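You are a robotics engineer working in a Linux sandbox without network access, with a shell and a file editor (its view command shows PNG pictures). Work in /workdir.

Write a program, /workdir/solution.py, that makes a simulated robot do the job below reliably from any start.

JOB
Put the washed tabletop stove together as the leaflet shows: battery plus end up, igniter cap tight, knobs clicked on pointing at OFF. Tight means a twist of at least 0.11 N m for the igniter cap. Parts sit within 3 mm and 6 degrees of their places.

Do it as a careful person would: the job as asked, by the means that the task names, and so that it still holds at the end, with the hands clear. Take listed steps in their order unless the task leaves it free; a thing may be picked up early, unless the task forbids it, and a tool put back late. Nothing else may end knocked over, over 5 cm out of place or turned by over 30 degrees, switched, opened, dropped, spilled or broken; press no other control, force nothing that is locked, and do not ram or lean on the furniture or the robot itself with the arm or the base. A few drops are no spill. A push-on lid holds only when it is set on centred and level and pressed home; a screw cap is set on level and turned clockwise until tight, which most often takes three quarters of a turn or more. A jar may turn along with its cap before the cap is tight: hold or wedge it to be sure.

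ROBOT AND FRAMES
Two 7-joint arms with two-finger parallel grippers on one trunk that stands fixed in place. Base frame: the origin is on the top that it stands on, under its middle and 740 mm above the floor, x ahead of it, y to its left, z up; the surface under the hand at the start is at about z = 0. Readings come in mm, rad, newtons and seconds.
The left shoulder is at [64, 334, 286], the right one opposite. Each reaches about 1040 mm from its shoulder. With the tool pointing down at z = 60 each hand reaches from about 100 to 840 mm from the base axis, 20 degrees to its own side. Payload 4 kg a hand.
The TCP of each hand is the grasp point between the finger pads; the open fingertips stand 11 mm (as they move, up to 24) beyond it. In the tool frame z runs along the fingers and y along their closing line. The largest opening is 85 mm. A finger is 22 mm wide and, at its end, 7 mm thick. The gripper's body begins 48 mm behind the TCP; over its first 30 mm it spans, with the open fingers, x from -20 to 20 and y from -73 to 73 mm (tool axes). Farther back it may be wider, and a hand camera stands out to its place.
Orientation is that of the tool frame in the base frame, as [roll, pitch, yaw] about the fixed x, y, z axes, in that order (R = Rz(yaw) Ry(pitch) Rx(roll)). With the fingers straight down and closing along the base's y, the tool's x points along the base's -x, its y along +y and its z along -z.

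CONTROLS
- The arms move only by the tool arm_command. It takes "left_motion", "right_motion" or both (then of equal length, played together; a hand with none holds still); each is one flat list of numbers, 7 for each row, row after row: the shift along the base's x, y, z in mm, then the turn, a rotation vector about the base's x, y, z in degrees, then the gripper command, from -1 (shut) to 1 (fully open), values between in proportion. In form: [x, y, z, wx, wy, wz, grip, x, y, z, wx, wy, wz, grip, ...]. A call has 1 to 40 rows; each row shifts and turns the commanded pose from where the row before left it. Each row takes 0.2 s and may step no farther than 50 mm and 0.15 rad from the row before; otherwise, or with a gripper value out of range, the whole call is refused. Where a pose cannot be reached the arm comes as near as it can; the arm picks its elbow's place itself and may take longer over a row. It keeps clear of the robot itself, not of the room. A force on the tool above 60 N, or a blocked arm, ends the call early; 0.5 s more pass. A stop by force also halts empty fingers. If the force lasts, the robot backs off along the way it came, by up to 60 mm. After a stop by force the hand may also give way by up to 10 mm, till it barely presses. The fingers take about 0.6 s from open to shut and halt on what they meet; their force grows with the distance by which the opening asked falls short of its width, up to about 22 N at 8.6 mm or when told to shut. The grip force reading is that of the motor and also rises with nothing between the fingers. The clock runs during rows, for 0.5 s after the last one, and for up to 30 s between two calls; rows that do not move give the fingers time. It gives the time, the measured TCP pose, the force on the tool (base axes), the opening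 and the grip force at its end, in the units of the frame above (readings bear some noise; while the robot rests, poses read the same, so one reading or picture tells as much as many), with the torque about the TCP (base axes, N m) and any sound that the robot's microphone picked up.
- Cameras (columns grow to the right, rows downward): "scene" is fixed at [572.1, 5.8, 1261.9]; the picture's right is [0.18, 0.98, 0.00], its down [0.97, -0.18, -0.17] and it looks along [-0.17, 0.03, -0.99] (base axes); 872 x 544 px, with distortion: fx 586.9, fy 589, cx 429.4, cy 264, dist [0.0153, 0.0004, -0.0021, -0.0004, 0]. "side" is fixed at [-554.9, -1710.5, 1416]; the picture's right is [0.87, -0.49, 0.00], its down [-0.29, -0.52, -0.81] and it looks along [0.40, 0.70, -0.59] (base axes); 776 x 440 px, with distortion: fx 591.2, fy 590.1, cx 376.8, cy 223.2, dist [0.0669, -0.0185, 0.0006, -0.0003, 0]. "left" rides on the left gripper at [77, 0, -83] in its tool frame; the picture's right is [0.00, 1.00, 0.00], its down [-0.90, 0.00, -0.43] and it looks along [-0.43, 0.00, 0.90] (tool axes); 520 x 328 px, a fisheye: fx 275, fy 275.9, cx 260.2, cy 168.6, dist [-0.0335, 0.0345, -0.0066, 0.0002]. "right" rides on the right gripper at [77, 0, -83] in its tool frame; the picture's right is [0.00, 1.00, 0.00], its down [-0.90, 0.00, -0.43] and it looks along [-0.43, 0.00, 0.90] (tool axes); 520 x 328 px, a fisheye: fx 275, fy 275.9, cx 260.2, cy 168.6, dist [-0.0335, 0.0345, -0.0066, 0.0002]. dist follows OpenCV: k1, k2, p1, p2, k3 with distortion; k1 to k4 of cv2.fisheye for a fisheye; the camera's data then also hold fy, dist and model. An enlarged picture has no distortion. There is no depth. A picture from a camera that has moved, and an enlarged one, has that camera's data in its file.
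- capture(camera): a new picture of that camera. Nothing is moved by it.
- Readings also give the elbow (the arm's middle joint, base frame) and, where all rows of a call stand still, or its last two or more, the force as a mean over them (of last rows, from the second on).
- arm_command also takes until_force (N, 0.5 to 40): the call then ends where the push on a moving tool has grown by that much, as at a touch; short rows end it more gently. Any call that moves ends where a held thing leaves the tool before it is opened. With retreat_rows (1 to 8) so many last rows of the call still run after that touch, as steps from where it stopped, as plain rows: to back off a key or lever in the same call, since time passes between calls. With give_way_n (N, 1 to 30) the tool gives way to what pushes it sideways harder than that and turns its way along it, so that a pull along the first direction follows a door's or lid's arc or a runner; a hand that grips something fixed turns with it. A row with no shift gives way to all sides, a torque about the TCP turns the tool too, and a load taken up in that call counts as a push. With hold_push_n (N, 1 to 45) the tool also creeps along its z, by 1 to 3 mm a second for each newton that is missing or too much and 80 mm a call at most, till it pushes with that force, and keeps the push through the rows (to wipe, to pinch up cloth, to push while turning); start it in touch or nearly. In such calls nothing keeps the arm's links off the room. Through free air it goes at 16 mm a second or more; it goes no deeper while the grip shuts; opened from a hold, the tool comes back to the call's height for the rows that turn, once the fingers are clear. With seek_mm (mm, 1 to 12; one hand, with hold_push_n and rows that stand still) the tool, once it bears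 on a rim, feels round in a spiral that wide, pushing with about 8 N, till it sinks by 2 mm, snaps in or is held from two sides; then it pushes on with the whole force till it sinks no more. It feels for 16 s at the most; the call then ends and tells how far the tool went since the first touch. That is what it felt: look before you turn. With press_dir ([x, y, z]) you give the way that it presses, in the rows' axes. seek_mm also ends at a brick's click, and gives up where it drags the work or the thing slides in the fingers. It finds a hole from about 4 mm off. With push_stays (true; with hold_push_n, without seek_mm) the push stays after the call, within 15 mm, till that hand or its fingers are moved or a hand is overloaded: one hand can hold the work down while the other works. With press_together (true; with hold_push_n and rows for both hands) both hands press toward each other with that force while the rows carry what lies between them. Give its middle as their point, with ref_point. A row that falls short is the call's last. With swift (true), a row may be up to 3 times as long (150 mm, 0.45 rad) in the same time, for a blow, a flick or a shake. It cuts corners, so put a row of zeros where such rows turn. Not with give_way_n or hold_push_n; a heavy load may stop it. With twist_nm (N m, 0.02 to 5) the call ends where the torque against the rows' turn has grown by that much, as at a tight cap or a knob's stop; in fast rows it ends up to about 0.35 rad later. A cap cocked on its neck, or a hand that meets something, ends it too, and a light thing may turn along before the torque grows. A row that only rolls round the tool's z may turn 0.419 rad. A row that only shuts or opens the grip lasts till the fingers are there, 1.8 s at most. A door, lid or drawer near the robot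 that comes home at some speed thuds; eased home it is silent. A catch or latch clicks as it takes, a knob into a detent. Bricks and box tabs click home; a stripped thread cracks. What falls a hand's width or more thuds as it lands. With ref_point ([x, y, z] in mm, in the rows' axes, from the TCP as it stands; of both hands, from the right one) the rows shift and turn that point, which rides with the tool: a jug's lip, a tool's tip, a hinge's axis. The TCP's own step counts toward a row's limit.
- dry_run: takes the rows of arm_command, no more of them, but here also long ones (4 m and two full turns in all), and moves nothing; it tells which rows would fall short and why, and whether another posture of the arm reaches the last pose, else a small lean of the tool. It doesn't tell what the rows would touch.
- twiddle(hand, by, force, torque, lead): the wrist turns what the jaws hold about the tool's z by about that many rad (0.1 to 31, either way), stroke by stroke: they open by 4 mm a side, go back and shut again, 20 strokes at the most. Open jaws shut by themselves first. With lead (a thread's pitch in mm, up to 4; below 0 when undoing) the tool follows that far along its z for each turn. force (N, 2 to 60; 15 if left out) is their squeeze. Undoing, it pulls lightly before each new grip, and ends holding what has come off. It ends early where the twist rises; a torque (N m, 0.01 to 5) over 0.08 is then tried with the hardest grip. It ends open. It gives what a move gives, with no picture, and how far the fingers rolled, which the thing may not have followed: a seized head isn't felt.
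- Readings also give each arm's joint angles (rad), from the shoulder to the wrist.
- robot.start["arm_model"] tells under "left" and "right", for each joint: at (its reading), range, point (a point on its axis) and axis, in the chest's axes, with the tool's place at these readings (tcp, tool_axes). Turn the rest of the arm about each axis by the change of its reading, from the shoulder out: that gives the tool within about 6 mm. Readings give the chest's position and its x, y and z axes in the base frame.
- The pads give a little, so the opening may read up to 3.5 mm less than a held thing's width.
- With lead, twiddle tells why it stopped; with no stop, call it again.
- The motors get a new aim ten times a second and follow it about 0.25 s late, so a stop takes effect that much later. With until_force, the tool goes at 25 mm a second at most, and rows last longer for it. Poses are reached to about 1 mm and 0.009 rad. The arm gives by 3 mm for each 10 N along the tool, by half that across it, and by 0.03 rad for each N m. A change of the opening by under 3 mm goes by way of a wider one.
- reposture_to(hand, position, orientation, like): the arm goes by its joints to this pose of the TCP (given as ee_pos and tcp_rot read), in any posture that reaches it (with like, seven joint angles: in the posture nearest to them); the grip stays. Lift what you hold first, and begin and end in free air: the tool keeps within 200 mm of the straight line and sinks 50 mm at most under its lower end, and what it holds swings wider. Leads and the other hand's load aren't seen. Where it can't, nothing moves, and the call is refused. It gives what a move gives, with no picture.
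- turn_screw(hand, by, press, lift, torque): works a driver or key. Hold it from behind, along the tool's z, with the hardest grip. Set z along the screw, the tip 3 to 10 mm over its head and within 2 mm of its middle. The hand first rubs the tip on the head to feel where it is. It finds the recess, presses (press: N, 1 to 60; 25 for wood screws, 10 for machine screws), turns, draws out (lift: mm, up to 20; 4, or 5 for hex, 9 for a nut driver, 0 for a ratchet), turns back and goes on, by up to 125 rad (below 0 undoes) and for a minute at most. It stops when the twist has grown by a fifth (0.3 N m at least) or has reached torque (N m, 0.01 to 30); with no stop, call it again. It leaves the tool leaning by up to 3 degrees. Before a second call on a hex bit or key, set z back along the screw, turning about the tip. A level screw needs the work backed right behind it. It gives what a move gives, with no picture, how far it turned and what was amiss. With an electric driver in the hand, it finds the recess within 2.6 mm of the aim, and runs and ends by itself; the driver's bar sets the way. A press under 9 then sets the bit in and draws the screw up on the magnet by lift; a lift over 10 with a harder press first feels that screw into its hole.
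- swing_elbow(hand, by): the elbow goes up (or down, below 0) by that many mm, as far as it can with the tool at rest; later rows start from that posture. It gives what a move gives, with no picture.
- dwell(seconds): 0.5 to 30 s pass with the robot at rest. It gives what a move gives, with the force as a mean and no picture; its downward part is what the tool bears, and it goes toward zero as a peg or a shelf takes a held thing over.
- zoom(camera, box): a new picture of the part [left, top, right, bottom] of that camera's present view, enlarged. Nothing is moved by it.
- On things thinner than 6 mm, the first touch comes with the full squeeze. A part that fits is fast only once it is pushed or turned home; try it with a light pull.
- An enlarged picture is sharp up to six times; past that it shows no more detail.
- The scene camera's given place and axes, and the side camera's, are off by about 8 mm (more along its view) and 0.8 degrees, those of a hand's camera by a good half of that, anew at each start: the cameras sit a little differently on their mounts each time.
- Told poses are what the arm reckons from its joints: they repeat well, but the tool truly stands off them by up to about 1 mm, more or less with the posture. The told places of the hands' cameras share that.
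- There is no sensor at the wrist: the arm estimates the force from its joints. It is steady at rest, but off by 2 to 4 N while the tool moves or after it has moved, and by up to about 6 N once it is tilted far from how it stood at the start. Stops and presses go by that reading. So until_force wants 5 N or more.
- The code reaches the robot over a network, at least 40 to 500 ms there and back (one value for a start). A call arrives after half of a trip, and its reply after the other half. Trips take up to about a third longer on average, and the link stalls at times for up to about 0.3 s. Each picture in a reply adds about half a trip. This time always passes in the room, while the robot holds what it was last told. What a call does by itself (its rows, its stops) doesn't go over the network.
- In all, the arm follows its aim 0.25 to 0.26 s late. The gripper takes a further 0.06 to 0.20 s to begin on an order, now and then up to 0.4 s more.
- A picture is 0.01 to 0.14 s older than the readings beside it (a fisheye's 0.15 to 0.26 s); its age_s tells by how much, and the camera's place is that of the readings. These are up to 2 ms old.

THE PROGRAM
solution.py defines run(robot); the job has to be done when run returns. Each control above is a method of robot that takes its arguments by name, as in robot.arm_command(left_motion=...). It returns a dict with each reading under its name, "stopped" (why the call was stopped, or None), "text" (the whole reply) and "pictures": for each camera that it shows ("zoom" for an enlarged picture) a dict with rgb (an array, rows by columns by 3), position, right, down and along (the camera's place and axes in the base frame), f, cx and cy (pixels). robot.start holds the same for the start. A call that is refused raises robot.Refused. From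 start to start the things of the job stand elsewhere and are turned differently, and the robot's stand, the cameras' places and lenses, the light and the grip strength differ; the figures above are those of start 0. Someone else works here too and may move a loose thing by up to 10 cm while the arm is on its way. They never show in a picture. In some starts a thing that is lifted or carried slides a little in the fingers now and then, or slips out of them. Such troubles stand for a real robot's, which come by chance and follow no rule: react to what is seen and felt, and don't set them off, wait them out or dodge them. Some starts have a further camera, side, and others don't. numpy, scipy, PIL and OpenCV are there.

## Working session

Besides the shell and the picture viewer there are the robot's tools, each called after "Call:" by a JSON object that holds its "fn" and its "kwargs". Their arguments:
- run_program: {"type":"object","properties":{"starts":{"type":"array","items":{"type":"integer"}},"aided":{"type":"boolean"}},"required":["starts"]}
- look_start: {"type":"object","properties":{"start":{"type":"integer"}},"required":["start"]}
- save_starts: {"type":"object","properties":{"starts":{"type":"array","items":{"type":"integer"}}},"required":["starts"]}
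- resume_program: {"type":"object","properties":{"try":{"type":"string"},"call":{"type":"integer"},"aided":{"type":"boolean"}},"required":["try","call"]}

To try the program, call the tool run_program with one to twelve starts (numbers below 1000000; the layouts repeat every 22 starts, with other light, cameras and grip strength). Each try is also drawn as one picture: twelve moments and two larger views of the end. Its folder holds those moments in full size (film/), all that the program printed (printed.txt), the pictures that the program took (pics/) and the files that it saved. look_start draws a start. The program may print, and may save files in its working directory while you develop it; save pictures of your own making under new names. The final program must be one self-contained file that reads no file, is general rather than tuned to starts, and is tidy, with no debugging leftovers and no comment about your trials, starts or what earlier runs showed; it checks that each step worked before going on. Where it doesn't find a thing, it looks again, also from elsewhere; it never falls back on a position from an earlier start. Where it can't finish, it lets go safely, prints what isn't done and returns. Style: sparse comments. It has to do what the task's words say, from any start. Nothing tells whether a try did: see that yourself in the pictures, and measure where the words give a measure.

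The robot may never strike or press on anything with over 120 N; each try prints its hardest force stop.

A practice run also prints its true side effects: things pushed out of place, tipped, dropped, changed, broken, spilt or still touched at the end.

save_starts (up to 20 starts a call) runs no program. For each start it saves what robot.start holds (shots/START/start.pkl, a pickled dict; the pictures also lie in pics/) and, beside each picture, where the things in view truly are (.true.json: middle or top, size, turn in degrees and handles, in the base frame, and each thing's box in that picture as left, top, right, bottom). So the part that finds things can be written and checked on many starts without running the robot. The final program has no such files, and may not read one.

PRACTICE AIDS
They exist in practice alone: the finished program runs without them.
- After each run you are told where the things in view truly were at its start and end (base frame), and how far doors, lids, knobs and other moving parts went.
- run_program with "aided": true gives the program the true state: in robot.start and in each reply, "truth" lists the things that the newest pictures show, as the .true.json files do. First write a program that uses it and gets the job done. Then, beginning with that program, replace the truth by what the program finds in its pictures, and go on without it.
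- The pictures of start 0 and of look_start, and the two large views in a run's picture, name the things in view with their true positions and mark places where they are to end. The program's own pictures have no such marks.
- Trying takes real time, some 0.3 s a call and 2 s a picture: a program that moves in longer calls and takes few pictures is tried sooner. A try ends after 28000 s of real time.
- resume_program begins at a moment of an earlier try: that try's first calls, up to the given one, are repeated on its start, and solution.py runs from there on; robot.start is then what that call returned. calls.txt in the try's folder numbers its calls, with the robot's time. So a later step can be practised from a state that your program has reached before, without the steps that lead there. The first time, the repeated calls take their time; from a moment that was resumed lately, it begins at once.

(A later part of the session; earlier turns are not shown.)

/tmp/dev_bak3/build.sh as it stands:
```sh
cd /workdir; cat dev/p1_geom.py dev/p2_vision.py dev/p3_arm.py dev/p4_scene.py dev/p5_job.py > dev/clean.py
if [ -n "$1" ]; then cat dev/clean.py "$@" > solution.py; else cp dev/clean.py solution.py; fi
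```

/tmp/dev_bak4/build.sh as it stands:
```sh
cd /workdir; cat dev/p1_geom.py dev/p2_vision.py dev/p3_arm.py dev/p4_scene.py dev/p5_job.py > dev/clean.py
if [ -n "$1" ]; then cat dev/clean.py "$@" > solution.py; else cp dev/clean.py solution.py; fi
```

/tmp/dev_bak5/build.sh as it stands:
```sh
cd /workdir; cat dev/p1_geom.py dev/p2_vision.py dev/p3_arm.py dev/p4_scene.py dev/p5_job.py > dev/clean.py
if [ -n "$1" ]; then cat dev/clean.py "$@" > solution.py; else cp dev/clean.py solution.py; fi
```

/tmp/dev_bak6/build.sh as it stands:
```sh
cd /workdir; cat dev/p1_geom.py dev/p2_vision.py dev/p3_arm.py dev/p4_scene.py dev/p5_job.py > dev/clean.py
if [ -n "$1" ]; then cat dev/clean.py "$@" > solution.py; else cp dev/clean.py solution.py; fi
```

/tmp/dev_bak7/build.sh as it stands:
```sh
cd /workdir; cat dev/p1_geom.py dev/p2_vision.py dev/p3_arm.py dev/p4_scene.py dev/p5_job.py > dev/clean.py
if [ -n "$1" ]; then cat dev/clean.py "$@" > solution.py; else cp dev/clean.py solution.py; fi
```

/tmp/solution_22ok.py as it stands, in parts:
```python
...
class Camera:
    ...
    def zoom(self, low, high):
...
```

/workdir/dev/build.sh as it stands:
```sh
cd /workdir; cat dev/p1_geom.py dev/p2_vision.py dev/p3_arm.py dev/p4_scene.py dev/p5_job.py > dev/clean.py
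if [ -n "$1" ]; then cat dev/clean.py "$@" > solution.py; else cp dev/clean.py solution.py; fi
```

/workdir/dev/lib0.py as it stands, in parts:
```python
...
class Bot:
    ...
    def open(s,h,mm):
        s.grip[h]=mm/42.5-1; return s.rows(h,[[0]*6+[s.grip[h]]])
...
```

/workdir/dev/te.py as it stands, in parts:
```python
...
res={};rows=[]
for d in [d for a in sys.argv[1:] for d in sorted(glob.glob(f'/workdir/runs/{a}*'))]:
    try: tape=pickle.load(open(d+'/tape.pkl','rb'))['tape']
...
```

```bash
cd /workdir; bash dev/build.sh; awk '/STATE battery/,/STATE igniter/' runs/040_start44004/log.txt | grep -v "  [0-9]*r [LR]  " | cut -c1-230 | head -50; echo; awk '/STATE bezel/,/STATE knob/' runs/040_start208/log.txt | grep -v "  [0-9]*r [LR]  " | cut -c1-200 | head -40
```

```text
213   404 STATE battery
213   404 next_move == right battery [ 333.  -672.5    7. ] y-143.0 t90.0 s0.77 cost 3.19 lean 45 open 30 final True goal [ 282.3 -177.4   72. ] 
216   414 spot_again True battery [ 332.9 -671.7    7. ] y-142.8 t90.0 s0.77 sc 0.69 TRUE d[ 0.   0.1 -0. ] y-53.0 t90 z[-1.0, 15.0] #56
216   414 spot_again True knob [ 276.9 -716.     0. ] y-137.8 t0.0 s0.94 sc 0.94 #56
216   414 spot_again True holder [ 352.1 -657.1    0. ] y0.0 t0.0 s0.98 sc 0.76 #56
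218   418     10r R {'until_force': 8} [ 297.9 -697.7   47.5] F [ 1.2 -1.2  1. ] Tz 0.17 op 29.6  
219   420     6r R {'until_force': 8} [ 298.3 -699.3   24.7] F [ 1.5 -3.1  0.2] Tz 0.40 op 29.6  
223   429 sight_load  battery sc 0.77 t0.6 slid [-0.9 -0.4  1.7 -0.5  0.1  0.7] TRUE d[-2.2  0.5 -0.5] y-81.0 t1 z[134.0, 185.0] #57
223   429 sight_stove [0.02, 0.53, 0.06, 0.0, 0.0, -0.0] #57
225   434     11r R {'until_force': 8} [ 300.8 -171.8  114.3] F [-2.6 -4.6  0.2] Tz -0.31 op 14.1  
225   434 lower -2.22232480440816 
228   437 sight_stove [-0.24, 0.36, 0.06, 0.0, 0.0, -0.0] #58
228   437 is_seated False battery sc 0.33 off [-0.3  0.3  0.1  0.1 -0.  -0. ] TRUE d[-0.  -0.1  0.1] y-83.0 t0 z[52.0, 102.0] #58
230   440 sight_stove [-0.1, -0.07, 0.0, 0.0, 0.0, -0.0] #59
230   440 is_seated True battery sc 0.77 off [-0.1 -0.1  0.   0.1 -0.  -0. ] TRUE d[ 0.2 -0.6  0. ] y-83.0 t0 z[52.0, 102.0] #59
230   440 STATE igniter cap

343   738 STATE bezel
343   738 next_move == right bezel [ 505.6 -281.6    0. ] y-0.3 t0.0 s0.90 cost 1.14 lean 0 open 58 final True goal [236.4 320.   68. ] 
345   747     reposture_to L  [ 59.9 629.4 189.1] F [ 0.8 -1.1 -0.7] Tz -0.07 op 16.4  
348   753 spot_again True bezel [ 503.4 -281.8    0. ] y-0.3 t0.0 s0.90 sc 0.90 TRUE d[-0.6  0.2 -0.5] y15.0 t0 z[0.0, 9.0] #82
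350   757     11r R {'until_force': 8} [ 503.3 -281.9   38.6] F [-0.9 -0.1  1.2] Tz 0.17 op 58.0  
351   759     4r R {'until_force': 8} [ 503.8 -281.1   23.2] F [-0.9  0.5  0.9] Tz -0.26 op 58.0  
354   764 TROUBLE stopped in row 7 (right hand): the held thing left the tool; the commanded pose is now the measured one
357   768 take_in right missing ['bezel'] #83
358   768 take_in scene missing [] #84
358   768 STATE bezel
358   768 next_move == right bezel [ 481.8 -266.2   -0. ] y-0.0 t0.0 s0.89 cost 1.15 lean 0 open 58 final True goal [236.4 320.   68. ] 
361   780 spot_again True bezel [ 479.9 -266.1    0. ] y0.0 t0.0 s0.92 sc 0.92 TRUE d[-1.1 -0.1 -0.5] y23.0 t0 z[0.0, 9.0] #85
363   785     11r R {'until_force': 8} [ 479.8 -266.2   38.4] F [-2.7  0.7  1.5] Tz 0.03 op 58.0  
364   786     4r R {'until_force': 8} [ 479.9 -266.4   23.2] F [-3.3 -0.3  1.9] Tz -0.17 op 58.0  
368   795 sight_load  bezel sc 0.89 t0.2 slid [-0.3 -0.  -0.2  0.1  0.1 -0.2] TRUE d[-0.6 -0.2  0. ] y37.0 t0 z[113.0, 122.0] #86
368   795 sight_stove [-0.24, -0.38, -0.05, -0.0, -0.0, -0.0] #86
370   800     7r R {'until_force': 8} [236.7 319.6  91.3] F [-2.6 -0.5  4.1] Tz 0.11 op 45.5  
370   800 lower 0.05754425536298413 
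373   803 sight_stove [-0.14, -0.08, -0.04, -0.0, 0.0, -0.0] #87
373   803 is_seated True bezel sc 0.92 off [ 0.3  0.2 -0.1 -0.  -0.1  0. ] TRUE d[-0.3  0.2 -0.6] y38.0 t0 z[68.0, 77.0] #87
376   812 sight_stove [-0.1, -0.3, 0.15, -0.0, 0.0, -0.0] #88
376   812 is_seated True wok ring sc 0.80 off [-0.5 -1.6  0.4 -0.1  0.3  0.3] TRUE d[-0.9 -0.3  0.4] y0.0 t0 z[120.0, 160.0] #88
378   816 sight_stove [0.2, -0.02, -0.01, 0.0, -0.0, 0.0] #89
378   816 is_seated True pan support sc 0.69 off [-0.6 -0.1 -0.   0.2 -0.3 -0.1] TRUE d[-0.3  0.  -0.2] y90.0 t0 z[68.0, 128.0] #89
380   819 sight_stove [0.38, -0.14, 0.07, 0.0, 0.0, 0.0] #90
380   819 is_seated True pan support sc 0.79 off [ 0.6 -0.1 -0.1 -0.2 -0.2  0.1] TRUE d[-0.5  0.3 -0.3] y90.0 t0 z[68.0, 128.0] #90
382   823 sight_stove [0.61, -0.27, 0.16, -0.0, 0.0, -0.0] #91
382   823 is_seated True burner cap sc 0.91 off [ 1.   0.1  0.   0.1 -0.   0. ] TRUE d[-0.  -0.6  0. ] y126.0 t0 z[100.0, 112.0] #91
384   826 sight_stove [-0.41, -0.41, 0.1, 0.0, 0.0, -0.0] #92
384   826 is_seated True burner cap sc 0.63 off [-0.6 -0.5 -0.2  0.3 -1.7  0. ] TRUE d[-1.3 -0.3 -0.2] y69.0 t0 z[100.0, 112.0] #92
384   826 STATE bezel
384   826 next_move == right bezel [ 179.7 -305.4   -0. ] y-0.0 t0.0 s0.99 cost 1.62 lean 32 open 58 final True goal [237. 110.  68.] 
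388   836 spot_again True bezel [ 177.8 -304.9    0.1] y0.0 t0.0 s0.99 sc 0.95 TRUE d[-1.2  0.1 -0.4] y-100.0 t0 z[0.0, 9.0] #93
390   841     11r R {'until_force': 8} [ 181.5 -304.1   40.1] F [-1.2 -0.3  0.4] Tz 0.16 op 58.5  
391   843     4r R {'until_force': 8} [ 181.5 -303.9   25. ] F [-1.7 -0.6 -0.5] Tz -0.16 op 58.5  
395   850 sight_load  bezel sc 0.84 t0.3 slid [-0.6  0.1 -0.2  0.2 -0.4 -0. ] TRUE d[-0.8 -0.7  0.3] y-69.0 t1 z[113.0, 123.0] #94
395   850 sight_stove [-0.46, -0.14, 0.06, -0.0, 0.0, -0.0] #94
397   855     7r R {'until_force': 8} [238.7 112.3  92.9] F [-2.6  0.3  6.6] Tz 0.27 op 42.9  
397   855 lower 0.4240110419773657 
400   858 sight_stove [-0.77, -0.26, 0.04, -0.0, 0.0, -0.0] #95
```

```bash
cd /workdir; cat > dev/seq.py <<'E'
import cv2,glob,sys,numpy as np
d=glob.glob('/workdir/runs/'+sys.argv[1])[0]
calls=[l.split()[-1] for l in open(d+'/calls.txt')];z=[i for i,c in enumerate(calls) if c=='zoom']
f=sorted(glob.glob(d+'/pics/*zoom.png'),key=lambda f:int(f.split('/')[-1].split('_')[0]))[-len(z):]
ims=[];s=int(sys.argv[4]) if len(sys.argv)>4 else 190
for k in list(range(len(z)))[int(sys.argv[2]):int(sys.argv[3]) or None]:
    im=cv2.resize(cv2.imread(f[k]),(s,s),interpolation=cv2.INTER_AREA);cv2.putText(im,'%d c%d'%(k,z[k]+1),(4,s-6),0,.5,(0,255,0),2);ims.append(im)
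n=1520//s
while len(ims)%n: ims.append(0*ims[0])
cv2.imwrite('/workdir/pics/m.png',np.vstack([np.hstack(ims[i:i+n]) for i in range(0,len(ims),n)]))
E
python3 dev/seq.py 037_start208 -22 -6; cmp solution.py /tmp/solution_22ok.py && echo same
```

```text
same
```

View /workdir/pics/m.png

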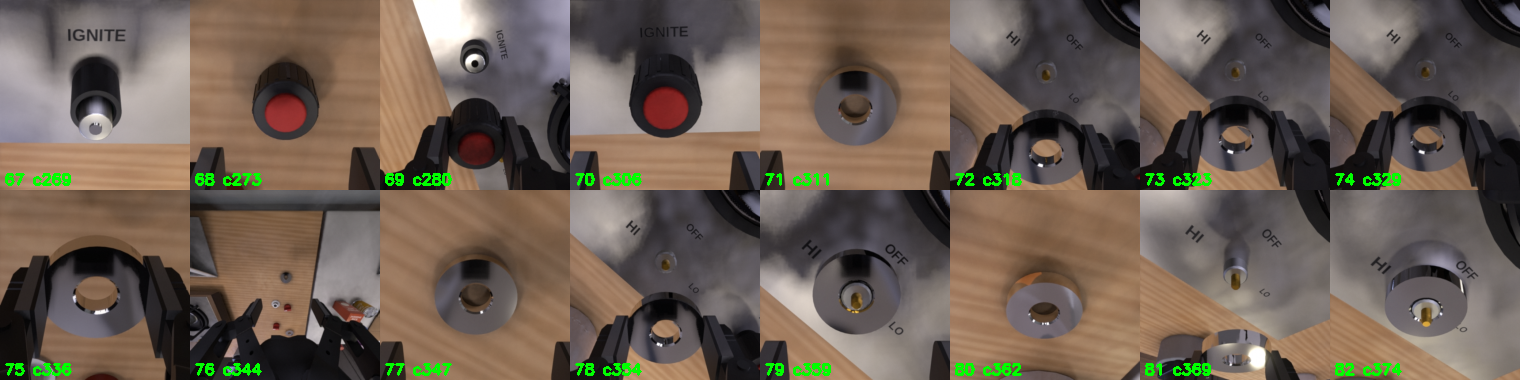

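Call:
{"fn": "run_program", "kwargs": {"starts": [660001,660003,660005,660007,660009,660011,660013,660015,660017,660019,660021]}}

```text
start 660001: the program ran to its end; ended at 752 s after 321 calls; force stops 0; side effects: none; picture: runs/041_start660001/film.png
truly, at the start (base frame, mm): tabletop stove middle [359.0, 222.0, 46.0], turned -86.0 degrees; drip pan middle [239.0, 715.0, 8.0], turned 88.0 degrees; burner head middle [119.0, 126.0, 13.0], turned -26.0 degrees; flame ring middle [78.0, -83.0, 7.0], turned 160.0 degrees; burner cap middle [319.0, -98.0, 6.0], turned 111.0 degrees; pan support middle [74.0, 583.0, 30.0], turned 1.0 degrees; knob bezel middle [143.0, -182.0, 5.0], turned 115.0 degrees; drip pan middle [413.0, 726.0, 8.0], turned -126.0 degrees; burner head middle [124.0, 29.0, 13.0], turned 113.0 degrees; flame ring middle [15.0, -194.0, 7.0], turned -77.0 degrees; burner cap middle [430.0, -124.0, 6.0], turned 37.0 degrees; pan support middle [405.0, 543.0, 30.0], turned 8.0 degrees; knob bezel middle [214.0, -212.0, 5.0], turned 89.0 degrees; wok ring middle [580.0, -148.0, 20.0], turned 99.0 degrees; battery middle [475.0, -281.0, 25.0], turned -103.0 degrees; stove knob middle [292.0, -242.0, 14.0], turned -111.0 degrees
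truly, at the end (base frame, mm): tabletop stove middle [359.0, 222.0, 46.0], turned -86.0 degrees; drip pan middle [397.0, 120.0, 76.0], turned 1.0 degrees; burner head middle [383.0, 329.0, 86.0], turned -86.0 degrees; flame ring middle [382.0, 329.0, 100.0], turned -136.0 degrees; burner cap middle [381.0, 329.0, 106.0], turned 175.0 degrees; pan support middle [382.0, 328.0, 98.0], turned -86.0 degrees; knob bezel middle [263.0, 320.0, 73.0], turned 103.0 degrees; drip pan middle [382.0, 328.0, 76.0], turned -167.0 degrees; burner head middle [397.0, 119.0, 86.0], turned -86.0 degrees; flame ring middle [398.0, 119.0, 100.0], turned -148.0 degrees; burner cap middle [397.0, 119.0, 106.0], turned 56.0 degrees; pan support middle [397.0, 119.0, 98.0], turned -86.0 degrees; knob bezel middle [277.0, 110.0, 73.0], turned 116.0 degrees; wok ring middle [382.0, 328.0, 140.0], turned -86.0 degrees; battery middle [270.0, 216.0, 77.0], turned -37.0 degrees; stove knob middle [277.0, 111.0, 91.0], turned -86.0 degrees

start 660003: the program ran to its end; ended at 724 s after 334 calls; force stops 0; side effects: none; picture: runs/041_start660003/film.png
truly, at the start (base frame, mm): tabletop stove middle [322.0, 201.0, 46.0], turned -90.0 degrees; drip pan middle [243.0, 736.0, 8.0], turned 46.0 degrees; burner head middle [175.0, -81.0, 13.0], turned 55.0 degrees; flame ring middle [11.0, -178.0, 7.0], turned -145.0 degrees; burner cap middle [391.0, -60.0, 6.0], turned -90.0 degrees; pan support middle [226.0, 530.0, 30.0], turned -127.0 degrees; knob bezel middle [123.0, 148.0, 5.0], turned -42.0 degrees; drip pan middle [515.0, 717.0, 8.0], turned 90.0 degrees; burner head middle [307.0, -150.0, 13.0], turned -28.0 degrees; flame ring middle [600.0, -254.0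, 7.0], turned 88.0 degrees; burner cap middle [436.0, -156.0, 6.0], turned -54.0 degrees; pan support middle [505.0, 535.0, 30.0], turned 171.0 degrees; knob bezel middle [154.0, -242.0, 5.0], turned 154.0 degrees; wok ring middle [581.0, -100.0, 20.0], turned 95.0 degrees; battery middle [437.0, -307.0, 25.0], turned -47.0 degrees; stove knob middle [307.0, -236.0, 14.0], turned -60.0 degrees
truly, at the end (base frame, mm): tabletop stove middle [322.0, 201.0, 46.0], turned -90.0 degrees; drip pan middle [353.0, 306.0, 76.0], turned 0.0 degrees; burner head middle [353.0, 305.0, 86.0], turned -90.0 degrees; flame ring middle [353.0, 305.0, 100.0], turned -175.0 degrees; burner cap middle [352.0, 306.0, 106.0], turned -30.0 degrees; pan support middle [353.0, 306.0, 98.0], turned 179.0 degrees; knob bezel middle [233.0, 307.0, 73.0], turned -58.0 degrees; drip pan middle [351.0, 96.0, 76.0], turned 13.0 degrees; burner head middle [351.0, 96.0, 86.0], turned -90.0 degrees; flame ring middle [352.0, 96.0, 100.0], turned 27.0 degrees; burner cap middle [351.0, 96.0, 106.0], turned -25.0 degrees; pan support middle [352.0, 96.0, 98.0], turned 89.0 degrees; knob bezel middle [231.0, 96.0, 73.0], turned 52.0 degrees; wok ring middle [353.0, 306.0, 140.0], turned -90.0 degrees; battery middle [232.0, 202.0, 77.0], turned 29.0 degrees; stove knob middle [233.0, 307.0, 91.0], turned -90.0 degrees

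start 660005: the program ran to its end; ended at 708 s after 350 calls; force stops 0; side effects: none; picture: runs/041_start660005/film.png
truly, at the start (base frame, mm): tabletop stove middle [338.0, 30.0, 46.0], turned -91.0 degrees; drip pan middle [241.0, 573.0, 8.0], turned -58.0 degrees; burner head middle [127.0, -116.0, 13.0], turned -5.0 degrees; flame ring middle [228.0, -248.0, 7.0], turned -24.0 degrees; burner cap middle [404.0, -251.0, 6.0], turned -94.0 degrees; pan support middle [251.0, 379.0, 30.0], turned -179.0 degrees; knob bezel middle [437.0, -520.0, 5.0], turned 6.0 degrees; drip pan middle [450.0, 532.0, 8.0], turned -17.0 degrees; burner head middle [138.0, -247.0, 13.0], turned 27.0 degrees; flame ring middle [62.0, -450.0, 7.0], turned -86.0 degrees; burner cap middle [391.0, -347.0, 6.0], turned -90.0 degrees; pan support middle [438.0, 337.0, 30.0], turned -86.0 degrees; knob bezel middle [174.0, -535.0, 5.0], turned -60.0 degrees; wok ring middle [517.0, -325.0, 20.0], turned -3.0 degrees; battery middle [290.0, -408.0, 25.0], turned -8.0 degrees; stove knob middle [209.0, -453.0, 14.0], turned 167.0 degrees
truly, at the end (base frame, mm): tabletop stove middle [338.0, 30.0, 46.0], turned -91.0 degrees; drip pan middle [370.0, 134.0, 76.0], turned -131.0 degrees; burner head middle [369.0, 135.0, 86.0], turned -91.0 degrees; flame ring middle [370.0, 135.0, 100.0], turned 20.0 degrees; burner cap middle [369.0, 135.0, 106.0], turned -50.0 degrees; pan support middle [370.0, 134.0, 98.0], turned 89.0 degrees; knob bezel middle [251.0, 137.0, 73.0], turned 80.0 degrees; drip pan middle [367.0, -75.0, 76.0], turned -154.0 degrees; burner head middle [365.0, -75.0, 86.0], turned -92.0 degrees; flame ring middle [365.0, -75.0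, 100.0], turned 48.0 degrees; burner cap middle [365.0, -75.0, 106.0], turned -45.0 degrees; pan support middle [367.0, -75.0, 98.0], turned -91.0 degrees; knob bezel middle [246.0, -73.0, 73.0], turned 59.0 degrees; wok ring middle [370.0, 134.0, 140.0], turned -1.0 degrees; battery middle [248.0, 33.0, 77.0], turned 66.0 degrees; stove knob middle [250.0, 137.0, 91.0], turned -92.0 degrees

start 660007: the program ran to its end; ended at 834 s after 390 calls; force stops 0; side effects: none; picture: runs/041_start660007/film.png
truly, at the start (base frame, mm): tabletop stove middle [274.0, 158.0, 46.0], turned -85.0 degrees; drip pan middle [182.0, 659.0, 8.0], turned -85.0 degrees; burner head middle [6.0, -94.0, 13.0], turned 61.0 degrees; flame ring middle [249.0, -123.0, 7.0], turned -95.0 degrees; burner cap middle [340.0, -128.0, 6.0], turned -88.0 degrees; pan support middle [183.0, 488.0, 30.0], turned -106.0 degrees; knob bezel middle [161.0, -157.0, 5.0], turned 175.0 degrees; drip pan middle [402.0, 660.0, 8.0], turned 41.0 degrees; burner head middle [75.0, -189.0, 13.0], turned -51.0 degrees; flame ring middle [45.0, 97.0, 7.0], turned 8.0 degrees; burner cap middle [339.0, -201.0, 6.0], turned -83.0 degrees; pan support middle [453.0, 480.0, 30.0], turned -89.0 degrees; knob bezel middle [325.0, -344.0, 5.0], turned -3.0 degrees; wok ring middle [477.0, -273.0, 20.0], turned -63.0 degrees; battery middle [277.0, -314.0, 25.0], turned -13.0 degrees; stove knob middle [154.0, -242.0, 14.0], turned -73.0 degrees
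truly, at the end (base frame, mm): tabletop stove middle [274.0, 158.0, 46.0], turned -85.0 degrees; drip pan middle [295.0, 265.0, 76.0], turned -137.0 degrees; burner head middle [313.0, 56.0, 86.0], turned -85.0 degrees; flame ring middle [295.0, 265.0, 100.0], turned -48.0 degrees; burner cap middle [296.0, 264.0, 106.0], turned -38.0 degrees; pan support middle [296.0, 264.0, 98.0], turned -175.0 degrees; knob bezel middle [193.0, 46.0, 73.0], turned 177.0 degrees; drip pan middle [313.0, 56.0, 76.0], turned -44.0 degrees; burner head middle [296.0, 265.0, 86.0], turned -86.0 degrees; flame ring middle [313.0, 56.0, 100.0], turned 12.0 degrees; burner cap middle [313.0, 56.0, 106.0], turned -64.0 degrees; pan support middle [314.0, 55.0, 98.0], turned -175.0 degrees; knob bezel middle [176.0, 256.0, 73.0], turned -28.0 degrees; wok ring middle [295.0, 265.0, 140.0], turned -85.0 degrees; battery middle [184.0, 151.0, 77.0], turned 69.0 degrees; stove knob middle [176.0, 256.0, 91.0], turned -85.0 degrees
Trying again: the pan support is no longer where it was.
Trying again: stopped in row 9 (right hand): the held thing left the tool; the commanded pose is now the measured one.

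start 660009: the program ran to its end; ended at 779 s after 336 calls; force stops 0; side effects: none; picture: runs/041_start660009/film.png
truly, at the start (base frame, mm): tabletop stove middle [294.0, 122.0, 46.0], turned -92.0 degrees; drip pan middle [166.0, 618.0, 8.0], turned -10.0 degrees; burner head middle [90.0, -105.0, 13.0], turned -17.0 degrees; flame ring middle [330.0, -156.0, 7.0], turned -107.0 degrees; burner cap middle [432.0, -149.0, 6.0], turned 140.0 degrees; pan support middle [184.0, 447.0, 30.0], turned -92.0 degrees; knob bezel middle [273.0, -424.0, 5.0], turned -73.0 degrees; drip pan middle [404.0, 621.0, 8.0], turned -156.0 degrees; burner head middle [210.0, -170.0, 13.0], turned 78.0 degrees; flame ring middle [219.0, -265.0, 7.0], turned -93.0 degrees; burner cap middle [443.0, -242.0, 6.0], turned -92.0 degrees; pan support middle [427.0, 431.0, 30.0], turned -173.0 degrees; knob bezel middle [38.0, -206.0, 5.0], turned -55.0 degrees; wok ring middle [577.0, -245.0, 20.0], turned -174.0 degrees; battery middle [399.0, -303.0, 25.0], turned -130.0 degrees; stove knob middle [294.0, -258.0, 14.0], turned -51.0 degrees
truly, at the end (base frame, mm): tabletop stove middle [294.0, 122.0, 46.0], turned -92.0 degrees; drip pan middle [328.0, 225.0, 76.0], turned -69.0 degrees; burner head middle [328.0, 226.0, 86.0], turned -92.0 degrees; flame ring middle [328.0, 225.0, 100.0], turned -64.0 degrees; burner cap middle [328.0, 224.0, 106.0], turned 153.0 degrees; pan support middle [328.0, 225.0, 98.0], turned 178.0 degrees; knob bezel middle [208.0, 231.0, 73.0], turned -16.0 degrees; drip pan middle [320.0, 16.0, 76.0], turned 111.0 degrees; burner head middle [321.0, 16.0, 86.0], turned -92.0 degrees; flame ring middle [321.0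, 17.0, 100.0], turned -49.0 degrees; burner cap middle [321.0, 17.0, 106.0], turned -49.0 degrees; pan support middle [320.0, 17.0, 98.0], turned 88.0 degrees; knob bezel middle [201.0, 20.0, 73.0], turned -147.0 degrees; wok ring middle [328.0, 225.0, 140.0], turned -92.0 degrees; battery middle [205.0, 125.0, 77.0], turned -61.0 degrees; stove knob middle [200.0, 21.0, 91.0], turned -92.0 degrees

start 660011: the program ran to its end; ended at 657 s after 333 calls; force stops 0; side effects: none; picture: runs/041_start660011/film.png
truly, at the start (base frame, mm): tabletop stove middle [354.0, 10.0, 46.0], turned -93.0 degrees; drip pan middle [199.0, 520.0, 8.0], turned 23.0 degrees; burner head middle [131.0, -454.0, 13.0], turned -125.0 degrees; flame ring middle [77.0, 68.0, 7.0], turned 18.0 degrees; burner cap middle [310.0, -275.0, 6.0], turned 19.0 degrees; pan support middle [213.0, 332.0, 30.0], turned -76.0 degrees; knob bezel middle [391.0, -520.0, 5.0], turned 28.0 degrees; drip pan middle [444.0, 534.0, 8.0], turned -144.0 degrees; burner head middle [161.0, -208.0, 13.0], turned -27.0 degrees; flame ring middle [403.0, -282.0, 7.0], turned -179.0 degrees; burner cap middle [378.0, -360.0, 6.0], turned -18.0 degrees; pan support middle [472.0, 343.0, 30.0], turned -77.0 degrees; knob bezel middle [207.0, -370.0, 5.0], turned 130.0 degrees; wok ring middle [589.0, -359.0, 20.0], turned -127.0 degrees; battery middle [303.0, -369.0, 25.0], turned -88.0 degrees; stove knob middle [299.0, -424.0, 14.0], turned -112.0 degrees
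truly, at the end (base frame, mm): tabletop stove middle [354.0, 10.0, 46.0], turned -93.0 degrees; drip pan middle [389.0, 114.0, 76.0], turned -53.0 degrees; burner head middle [379.0, -95.0, 86.0], turned -93.0 degrees; flame ring middle [379.0, -96.0, 100.0], turned 15.0 degrees; burner cap middle [378.0, -96.0, 106.0], turned 47.0 degrees; pan support middle [390.0, 114.0, 98.0], turned -93.0 degrees; knob bezel middle [269.0, 120.0, 73.0], turned 101.0 degrees; drip pan middle [379.0, -95.0, 76.0], turned 79.0 degrees; burner head middle [389.0, 114.0, 86.0], turned -93.0 degrees; flame ring middle [389.0, 114.0, 100.0], turned -137.0 degrees; burner cap middle [389.0, 114.0, 106.0], turned 39.0 degrees; pan support middle [379.0, -95.0, 98.0], turned -93.0 degrees; knob bezel middle [259.0, -90.0, 73.0], turned -157.0 degrees; wok ring middle [391.0, 114.0, 140.0], turned -3.0 degrees; battery middle [265.0, 15.0, 77.0], turned -16.0 degrees; stove knob middle [259.0, -90.0, 91.0], turned -93.0 degrees

start 660013: the program ran to its end; ended at 733 s after 322 calls; force stops 0; side effects: none; picture: runs/041_start660013/film.png
truly, at the start (base frame, mm): tabletop stove middle [355.0, 210.0, 46.0], turned -90.0 degrees; drip pan middle [179.0, 743.0, 8.0], turned -18.0 degrees; burner head middle [13.0, -150.0, 13.0], turned 47.0 degrees; flame ring middle [174.0, -64.0, 7.0], turned -18.0 degrees; burner cap middle [332.0, -69.0, 6.0], turned -88.0 degrees; pan support middle [223.0, 565.0, 30.0], turned -98.0 degrees; knob bezel middle [259.0, -67.0, 5.0], turned 106.0 degrees; drip pan middle [505.0, 737.0, 8.0], turned 169.0 degrees; burner head middle [451.0, -361.0, 13.0], turned -163.0 degrees; flame ring middle [88.0, 175.0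, 7.0], turned -38.0 degrees; burner cap middle [433.0, -63.0, 6.0], turned -67.0 degrees; pan support middle [475.0, 559.0, 30.0], turned 164.0 degrees; knob bezel middle [580.0, -207.0, 5.0], turned -90.0 degrees; wok ring middle [554.0, -84.0, 20.0], turned 91.0 degrees; battery middle [416.0, -179.0, 25.0], turned 130.0 degrees; stove knob middle [296.0, -159.0, 14.0], turned -152.0 degrees
truly, at the end (base frame, mm): tabletop stove middle [355.0, 210.0, 46.0], turned -90.0 degrees; drip pan middle [385.0, 315.0, 76.0], turned -77.0 degrees; burner head middle [385.0, 315.0, 86.0], turned -90.0 degrees; flame ring middle [385.0, 315.0, 100.0], turned 57.0 degrees; burner cap middle [387.0, 106.0, 106.0], turned -58.0 degrees; pan support middle [385.0, 315.0, 98.0], turned -180.0 degrees; knob bezel middle [265.0, 315.0, 73.0], turned 136.0 degrees; drip pan middle [386.0, 106.0, 76.0], turned 96.0 degrees; burner head middle [386.0, 106.0, 86.0], turned -90.0 degrees; flame ring middle [386.0, 107.0, 100.0], turned 38.0 degrees; burner cap middle [385.0, 315.0, 106.0], turned -22.0 degrees; pan support middle [387.0, 105.0, 98.0], turned 90.0 degrees; knob bezel middle [266.0, 105.0, 73.0], turned -75.0 degrees; wok ring middle [385.0, 315.0, 140.0], turned -90.0 degrees; battery middle [265.0, 210.0, 77.0], turned 175.0 degrees; stove knob middle [265.0, 315.0, 91.0], turned -90.0 degrees

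start 660015: the program ran to its end; ended at 823 s after 383 calls; force stops 0; side effects: none; picture: runs/041_start660015/film.png
truly, at the start (base frame, mm): tabletop stove middle [337.0, 215.0, 46.0], turned -89.0 degrees; drip pan middle [184.0, 714.0, 8.0], turned -40.0 degrees; burner head middle [277.0, -87.0, 13.0], turned 177.0 degrees; flame ring middle [288.0, -187.0, 7.0], turned -101.0 degrees; burner cap middle [420.0, -46.0, 6.0], turned -83.0 degrees; pan support middle [263.0, 531.0, 30.0], turned -98.0 degrees; knob bezel middle [453.0, -241.0, 5.0], turned -96.0 degrees; drip pan middle [598.0, 716.0, 8.0], turned -98.0 degrees; burner head middle [193.0, -67.0, 13.0], turned 26.0 degrees; flame ring middle [522.0, -317.0, 7.0], turned -31.0 degrees; burner cap middle [462.0, -151.0, 6.0], turned -91.0 degrees; pan support middle [517.0, 554.0, 30.0], turned -2.0 degrees; knob bezel middle [279.0, -347.0, 5.0], turned -99.0 degrees; wok ring middle [575.0, -110.0, 20.0], turned 95.0 degrees; battery middle [367.0, -116.0, 25.0], turned 73.0 degrees; stove knob middle [156.0, -241.0, 14.0], turned 120.0 degrees
truly, at the end (base frame, mm): tabletop stove middle [337.0, 215.0, 46.0], turned -89.0 degrees; drip pan middle [369.0, 110.0, 76.0], turned -129.0 degrees; burner head middle [365.0, 320.0, 86.0], turned -89.0 degrees; flame ring middle [366.0, 320.0, 100.0], turned -40.0 degrees; burner cap middle [366.0, 319.0, 106.0], turned -23.0 degrees; pan support middle [365.0, 320.0, 98.0], turned -179.0 degrees; knob bezel middle [245.0, 318.0, 73.0], turned -67.0 degrees; drip pan middle [365.0, 319.0, 76.0], turned -52.0 degrees; burner head middle [369.0, 110.0, 86.0], turned -89.0 degrees; flame ring middle [369.0, 110.0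, 100.0], turned 30.0 degrees; burner cap middle [369.0, 110.0, 106.0], turned -60.0 degrees; pan support middle [369.0, 110.0, 98.0], turned -89.0 degrees; knob bezel middle [249.0, 108.0, 73.0], turned -38.0 degrees; wok ring middle [366.0, 320.0, 140.0], turned 1.0 degrees; battery middle [246.0, 213.0, 77.0], turned 120.0 degrees; stove knob middle [245.0, 318.0, 91.0], turned -89.0 degrees

start 660017: the program ran to its end; ended at 751 s after 344 calls; force stops 0; side effects: none; picture: runs/041_start660017/film.png
truly, at the start (base frame, mm): tabletop stove middle [327.0, 215.0, 46.0], turned -90.0 degrees; drip pan middle [203.0, 736.0, 8.0], turned -11.0 degrees; burner head middle [120.0, -9.0, 13.0], turned -124.0 degrees; flame ring middle [265.0, -43.0, 7.0], turned -73.0 degrees; burner cap middle [301.0, -133.0, 6.0], turned -176.0 degrees; pan support middle [214.0, 534.0, 30.0], turned 106.0 degrees; knob bezel middle [388.0, -59.0, 5.0], turned -40.0 degrees; drip pan middle [380.0, 733.0, 8.0], turned 173.0 degrees; burner head middle [93.0, -99.0, 13.0], turned 121.0 degrees; flame ring middle [228.0, -229.0, 7.0], turned -30.0 degrees; burner cap middle [423.0, -161.0, 6.0], turned -139.0 degrees; pan support middle [443.0, 552.0, 30.0], turned -71.0 degrees; knob bezel middle [205.0, -308.0, 5.0], turned 95.0 degrees; wok ring middle [598.0, -104.0, 20.0], turned -148.0 degrees; battery middle [522.0, -295.0, 25.0], turned 74.0 degrees; stove knob middle [221.0, -120.0, 14.0], turned 21.0 degrees
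truly, at the end (base frame, mm): tabletop stove middle [327.0, 215.0, 46.0], turned -90.0 degrees; drip pan middle [358.0, 320.0, 76.0], turned -55.0 degrees; burner head middle [357.0, 109.0, 86.0], turned -89.0 degrees; flame ring middle [358.0, 320.0, 100.0], turned -14.0 degrees; burner cap middle [358.0, 319.0, 106.0], turned -116.0 degrees; pan support middle [357.0, 320.0, 98.0], turned 90.0 degrees; knob bezel middle [237.0, 321.0, 73.0], turned -39.0 degrees; drip pan middle [357.0, 110.0, 76.0], turned 84.0 degrees; burner head middle [358.0, 320.0, 86.0], turned -90.0 degrees; flame ring middle [357.0, 110.0, 100.0], turned 43.0 degrees; burner cap middle [357.0, 110.0, 106.0], turned -110.0 degrees; pan support middle [357.0, 110.0, 98.0], turned 180.0 degrees; knob bezel middle [237.0, 110.0, 73.0], turned 51.0 degrees; wok ring middle [358.0, 321.0, 140.0], turned 89.0 degrees; battery middle [237.0, 216.0, 77.0], turned 150.0 degrees; stove knob middle [237.0, 110.0, 91.0], turned -90.0 degrees
Trying again: the fingers missed the flame ring.

start 660019: the program ran to its end; ended at 826 s after 397 calls; force stops 0; side effects: none; picture: runs/041_start660019/film.png
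truly, at the start (base frame, mm): tabletop stove middle [362.0, 124.0, 46.0], turned -88.0 degrees; drip pan middle [64.0, 527.0, 8.0], turned -120.0 degrees; burner head middle [14.0, -152.0, 13.0], turned 177.0 degrees; flame ring middle [296.0, -148.0, 7.0], turned -84.0 degrees; burner cap middle [392.0, -151.0, 6.0], turned -34.0 degrees; pan support middle [267.0, 445.0, 30.0], turned -170.0 degrees; knob bezel middle [144.0, -425.0, 5.0], turned -141.0 degrees; drip pan middle [348.0, 623.0, 8.0], turned 83.0 degrees; burner head middle [107.0, -37.0, 13.0], turned 9.0 degrees; flame ring middle [237.0, -245.0, 7.0], turned -156.0 degrees; burner cap middle [401.0, -246.0, 6.0], turned 2.0 degrees; pan support middle [451.0, 458.0, 30.0], turned 84.0 degrees; knob bezel middle [325.0, -248.0, 5.0], turned -85.0 degrees; wok ring middle [588.0, -286.0, 20.0], turned -86.0 degrees; battery middle [358.0, -406.0, 25.0], turned 179.0 degrees; stove knob middle [166.0, -349.0, 14.0], turned 49.0 degrees
truly, at the end (base frame, mm): tabletop stove middle [362.0, 124.0, 46.0], turned -88.0 degrees; drip pan middle [389.0, 229.0, 76.0], turned 108.0 degrees; burner head middle [390.0, 229.0, 86.0], turned -88.0 degrees; flame ring middle [389.0, 229.0, 100.0], turned -37.0 degrees; burner cap middle [389.0, 229.0, 106.0], turned 14.0 degrees; pan support middle [390.0, 230.0, 98.0], turned -179.0 degrees; knob bezel middle [275.0, 17.0, 73.0], turned -50.0 degrees; drip pan middle [395.0, 20.0, 76.0], turned 13.0 degrees; burner head middle [395.0, 20.0, 86.0], turned -88.0 degrees; flame ring middle [395.0, 19.0, 100.0], turned -151.0 degrees; burner cap middle [394.0, 20.0, 106.0], turned 34.0 degrees; pan support middle [395.0, 19.0, 98.0], turned 1.0 degrees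; knob bezel middle [269.0, 226.0, 73.0], turned -69.0 degrees; wok ring middle [391.0, 229.0, 140.0], turned -88.0 degrees; battery middle [272.0, 122.0, 77.0], turned -106.0 degrees; stove knob middle [269.0, 227.0, 91.0], turned -89.0 degrees
Trying again: stopped in row 7 (left hand): the held thing left the tool; the commanded pose is now the measured one.
Trying again: stopped in row 1 (left hand): the held thing left the tool; the commanded pose is now the measured one.

start 660021: the program ran to its end; ended at 692 s after 352 calls; force stops 0; side effects: none; picture: runs/041_start660021/film.png
truly, at the start (base frame, mm): tabletop stove middle [349.0, 107.0, 46.0], turned -84.0 degrees; drip pan middle [143.0, 618.0, 8.0], turned -140.0 degrees; burner head middle [151.0, -380.0, 13.0], turned 94.0 degrees; flame ring middle [119.0, 156.0, 7.0], turned -167.0 degrees; burner cap middle [450.0, -180.0, 6.0], turned -81.0 degrees; pan support middle [229.0, 437.0, 30.0], turned 178.0 degrees; knob bezel middle [212.0, -464.0, 5.0], turned -94.0 degrees; drip pan middle [445.0, 654.0, 8.0], turned -17.0 degrees; burner head middle [53.0, -124.0, 13.0], turned -68.0 degrees; flame ring middle [181.0, -263.0, 7.0], turned 180.0 degrees; burner cap middle [364.0, -168.0, 6.0], turned 163.0 degrees; pan support middle [492.0, 460.0, 30.0], turned 57.0 degrees; knob bezel middle [478.0, -292.0, 5.0], turned -164.0 degrees; wok ring middle [621.0, -288.0, 20.0], turned 78.0 degrees; battery middle [355.0, -271.0, 25.0], turned 132.0 degrees; stove knob middle [314.0, -325.0, 14.0], turned 75.0 degrees
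truly, at the end (base frame, mm): tabletop stove middle [349.0, 107.0, 46.0], turned -84.0 degrees; drip pan middle [369.0, 215.0, 76.0], turned -106.0 degrees; burner head middle [390.0, 5.0, 86.0], turned -83.0 degrees; flame ring middle [369.0, 214.0, 100.0], turned -131.0 degrees; burner cap middle [390.0, 5.0, 106.0], turned -45.0 degrees; pan support middle [368.0, 214.0, 98.0], turned 96.0 degrees; knob bezel middle [270.0, -7.0, 73.0], turned 1.0 degrees; drip pan middle [390.0, 5.0, 76.0], turned -101.0 degrees; burner head middle [368.0, 214.0, 86.0], turned -84.0 degrees; flame ring middle [390.0, 5.0, 100.0], turned 141.0 degrees; burner cap middle [369.0, 214.0, 106.0], turned -161.0 degrees; pan support middle [390.0, 5.0, 98.0], turned 6.0 degrees; knob bezel middle [249.0, 202.0, 73.0], turned -107.0 degrees; wok ring middle [369.0, 214.0, 140.0], turned -174.0 degrees; battery middle [259.0, 98.0, 77.0], turned -177.0 degrees; stove knob middle [248.0, 202.0, 91.0], turned -85.0 degrees
```

```bash
cd /workdir; cat > dev/ends.py <<'E'
import cv2,glob,sys,numpy as np
ims=[]
def red(im):
    h,w=im.shape[:2];c=im[int(.42*h):int(.62*h),int(.4*w):int(.6*w)].astype(float);return np.mean((c[...,2]>1.45*c[...,1])&(c[...,1]<1.3*c[...,0]+6))
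def steel(im):
    h,w=im.shape[:2];c=im[int(.25*h):int(.5*h),:int(.15*w)].reshape(-1,3).mean(0);return c[2]<1.3*c[0]
for d in [d for a in sys.argv[1:] for d in sorted(glob.glob(f'/workdir/runs/{a}*'))]:
    calls=[l.split()[-1] for l in open(d+'/calls.txt')];z=[i for i,c in enumerate(calls) if c=='zoom']
    f=[cv2.imread(x) for x in sorted(glob.glob(d+'/pics/*zoom.png'),key=lambda f:int(f.split('/')[-1].split('_')[0]))[-len(z):]]
    tw=[i for i,c in enumerate(calls) if c=='twiddle'];cap=sum(i<tw[-1] for i in z);pre=sum(i<tw[0] for i in z)-1
    bat=max(i for i in range(pre-1) if red(f[i])<.05 and steel(f[i]) and f[i].shape[0]==f[i].shape[1])
    knobs=[i for i in range(cap+1,len(z)) if red(f[i])>.4 and steel(f[i])][-2:]
    for k in (bat,cap,*([0,0]+knobs)[-2:]):
        im=f[k];h,w=im.shape[:2];im=im[h//10:-h//10,w//10:-w//10]
        im=((cv2.resize(im,(128,128),interpolation=cv2.INTER_AREA)/255.)**.75*255).astype('u1')
        if k==bat: cv2.putText(im,d.split('start')[-1],(4,122),0,.5,(0,255,0),2)
        ims.append(im)
while len(ims)%12: ims.append(0*ims[0])
cv2.imwrite('/workdir/pics/ends.png',np.vstack([np.hstack(ims[i:i+12]) for i in range(0,len(ims),12)]))
E
python3 dev/ends.py 041 039_start44008 039_start44012 039_start44016 039_start44018
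cat runs/0{37,38,39,41}_*/printed.txt | sed -E 's/stopped in row.*(the held thing left the tool).*/\1/; s/(drip pan|burner head|flame ring|burner cap|pan support|wok ring|battery|bezel|knob)/X/' | sort | uniq -c; grep -l "left the tool\|slipped" runs/0{37,38,39,41}_*/printed.txt | wc -l; cmp solution.py runs/041_start660021/solution.py && cmp solution.py runs/037_start202/solution.py && echo identical
```

```text
      2 Trying again: no hand can get at the X.
      2 Trying again: the X does not go down onto its seat.
      3 Trying again: the X is no longer where it was.
      2 Trying again: the fingers met something at the X.
      6 Trying again: the fingers missed the X.
     20 Trying again: the held thing left the tool
12
identical
```

View /workdir/pics/ends.png

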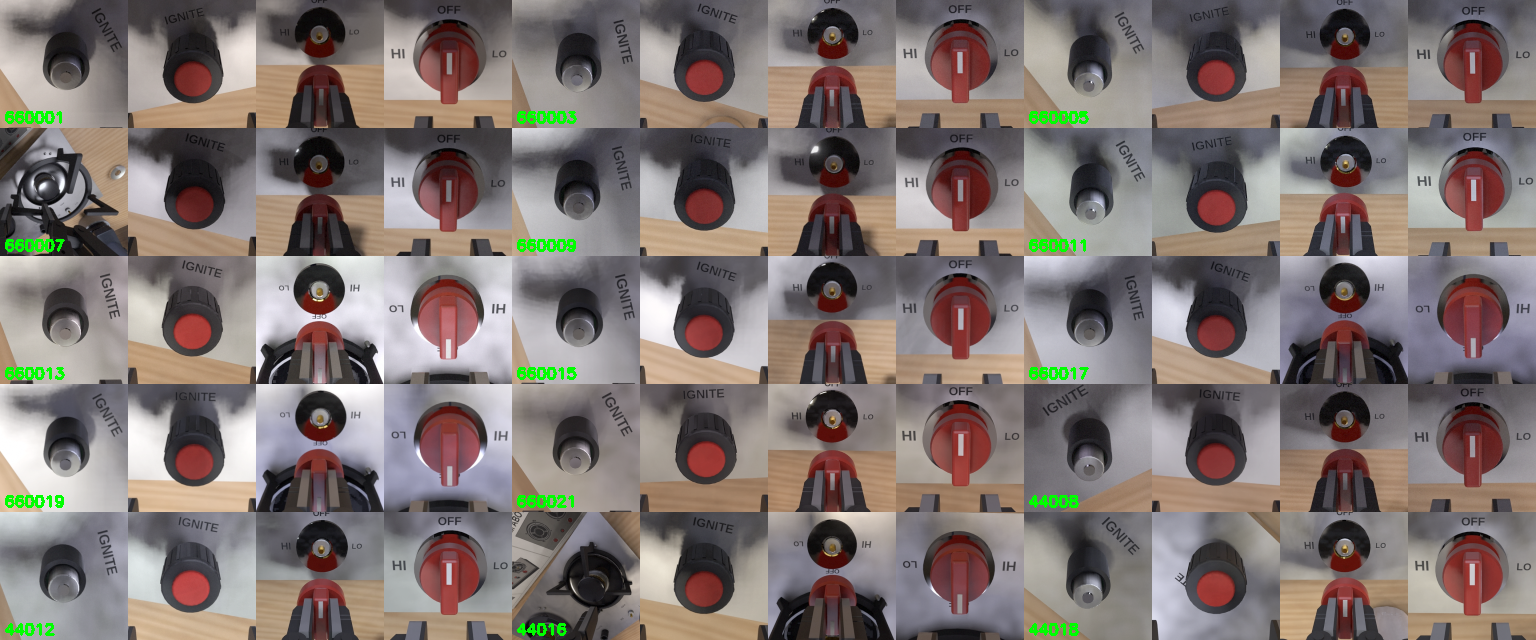

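```bash
cd /workdir; python3 - <<'E'
s=open('dev/ends.py').read()
s=s.replace("if red(f[i])>.4 and steel(f[i])][-2:]","if red(f[i])>.4 and steel(f[i])];knobs=[i for i in knobs if i+1 not in knobs or red(f[i][:int(.8*len(f[i]))])>.6][-2:]")
s=s.replace("for k in (bat,cap,*([0,0]+knobs)[-2:]):","bat=max(i for i in range(pre-1) if red(f[i])<.05 and red(f[i+1])>.2 and red(f[i][len(f[i])//3:])<.05)\n    for k in [knobs[0]]+[bat]*d.endswith(('660007','44016')):").replace("if k==bat: ","").replace('%12','%9').replace('+12','+9').replace(',12)',',9)')
open('/tmp/e3.py','w').write(s)
E
python3 /tmp/e3.py 041 039_start44012 039_start44016
```

```text
Traceback (most recent call last):
  File "/tmp/e3.py", line 13, in <module>
    bat=max(i for i in range(pre-1) if red(f[i])<.05 and red(f[i+1])>.2 and red(f[i][len(f[i])//3:])<.05)
ValueError: max() iterable argument is empty
```

View /workdir/pics/ends.png

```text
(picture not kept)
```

```bash
cd /workdir; python3 - <<'E'
import re
s=open('/tmp/e3.py').read()
s=re.sub(r"bat=max\(i for i in range\(pre-1\) if red\(f\[i\]\)<.05 and red\(f\[i\+1.*","bat=pre-(4 if d.endswith('44016') else 2)",s)
s=re.sub(r"knobs=\[i for i in knobs if.*","knobs=[i for i in knobs if i+1 not in knobs][-2:]",s)
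open('/tmp/e3.py','w').write(s)
E
rm pics/ends.png; python3 /tmp/e3.py 041 039_start44012 039_start44016
```

```text
(no output)
```

View /workdir/pics/ends.png

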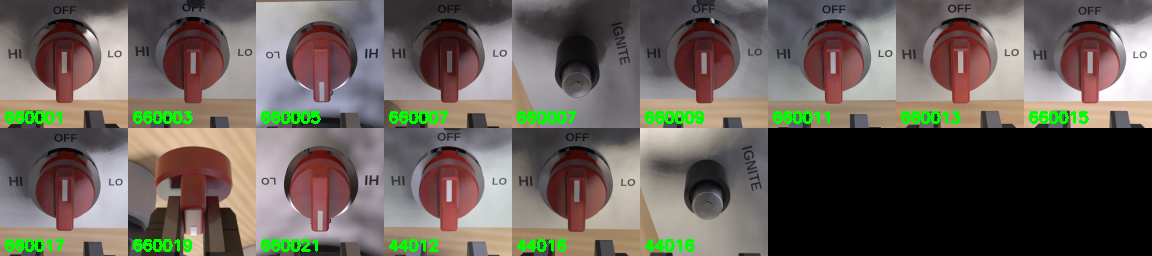

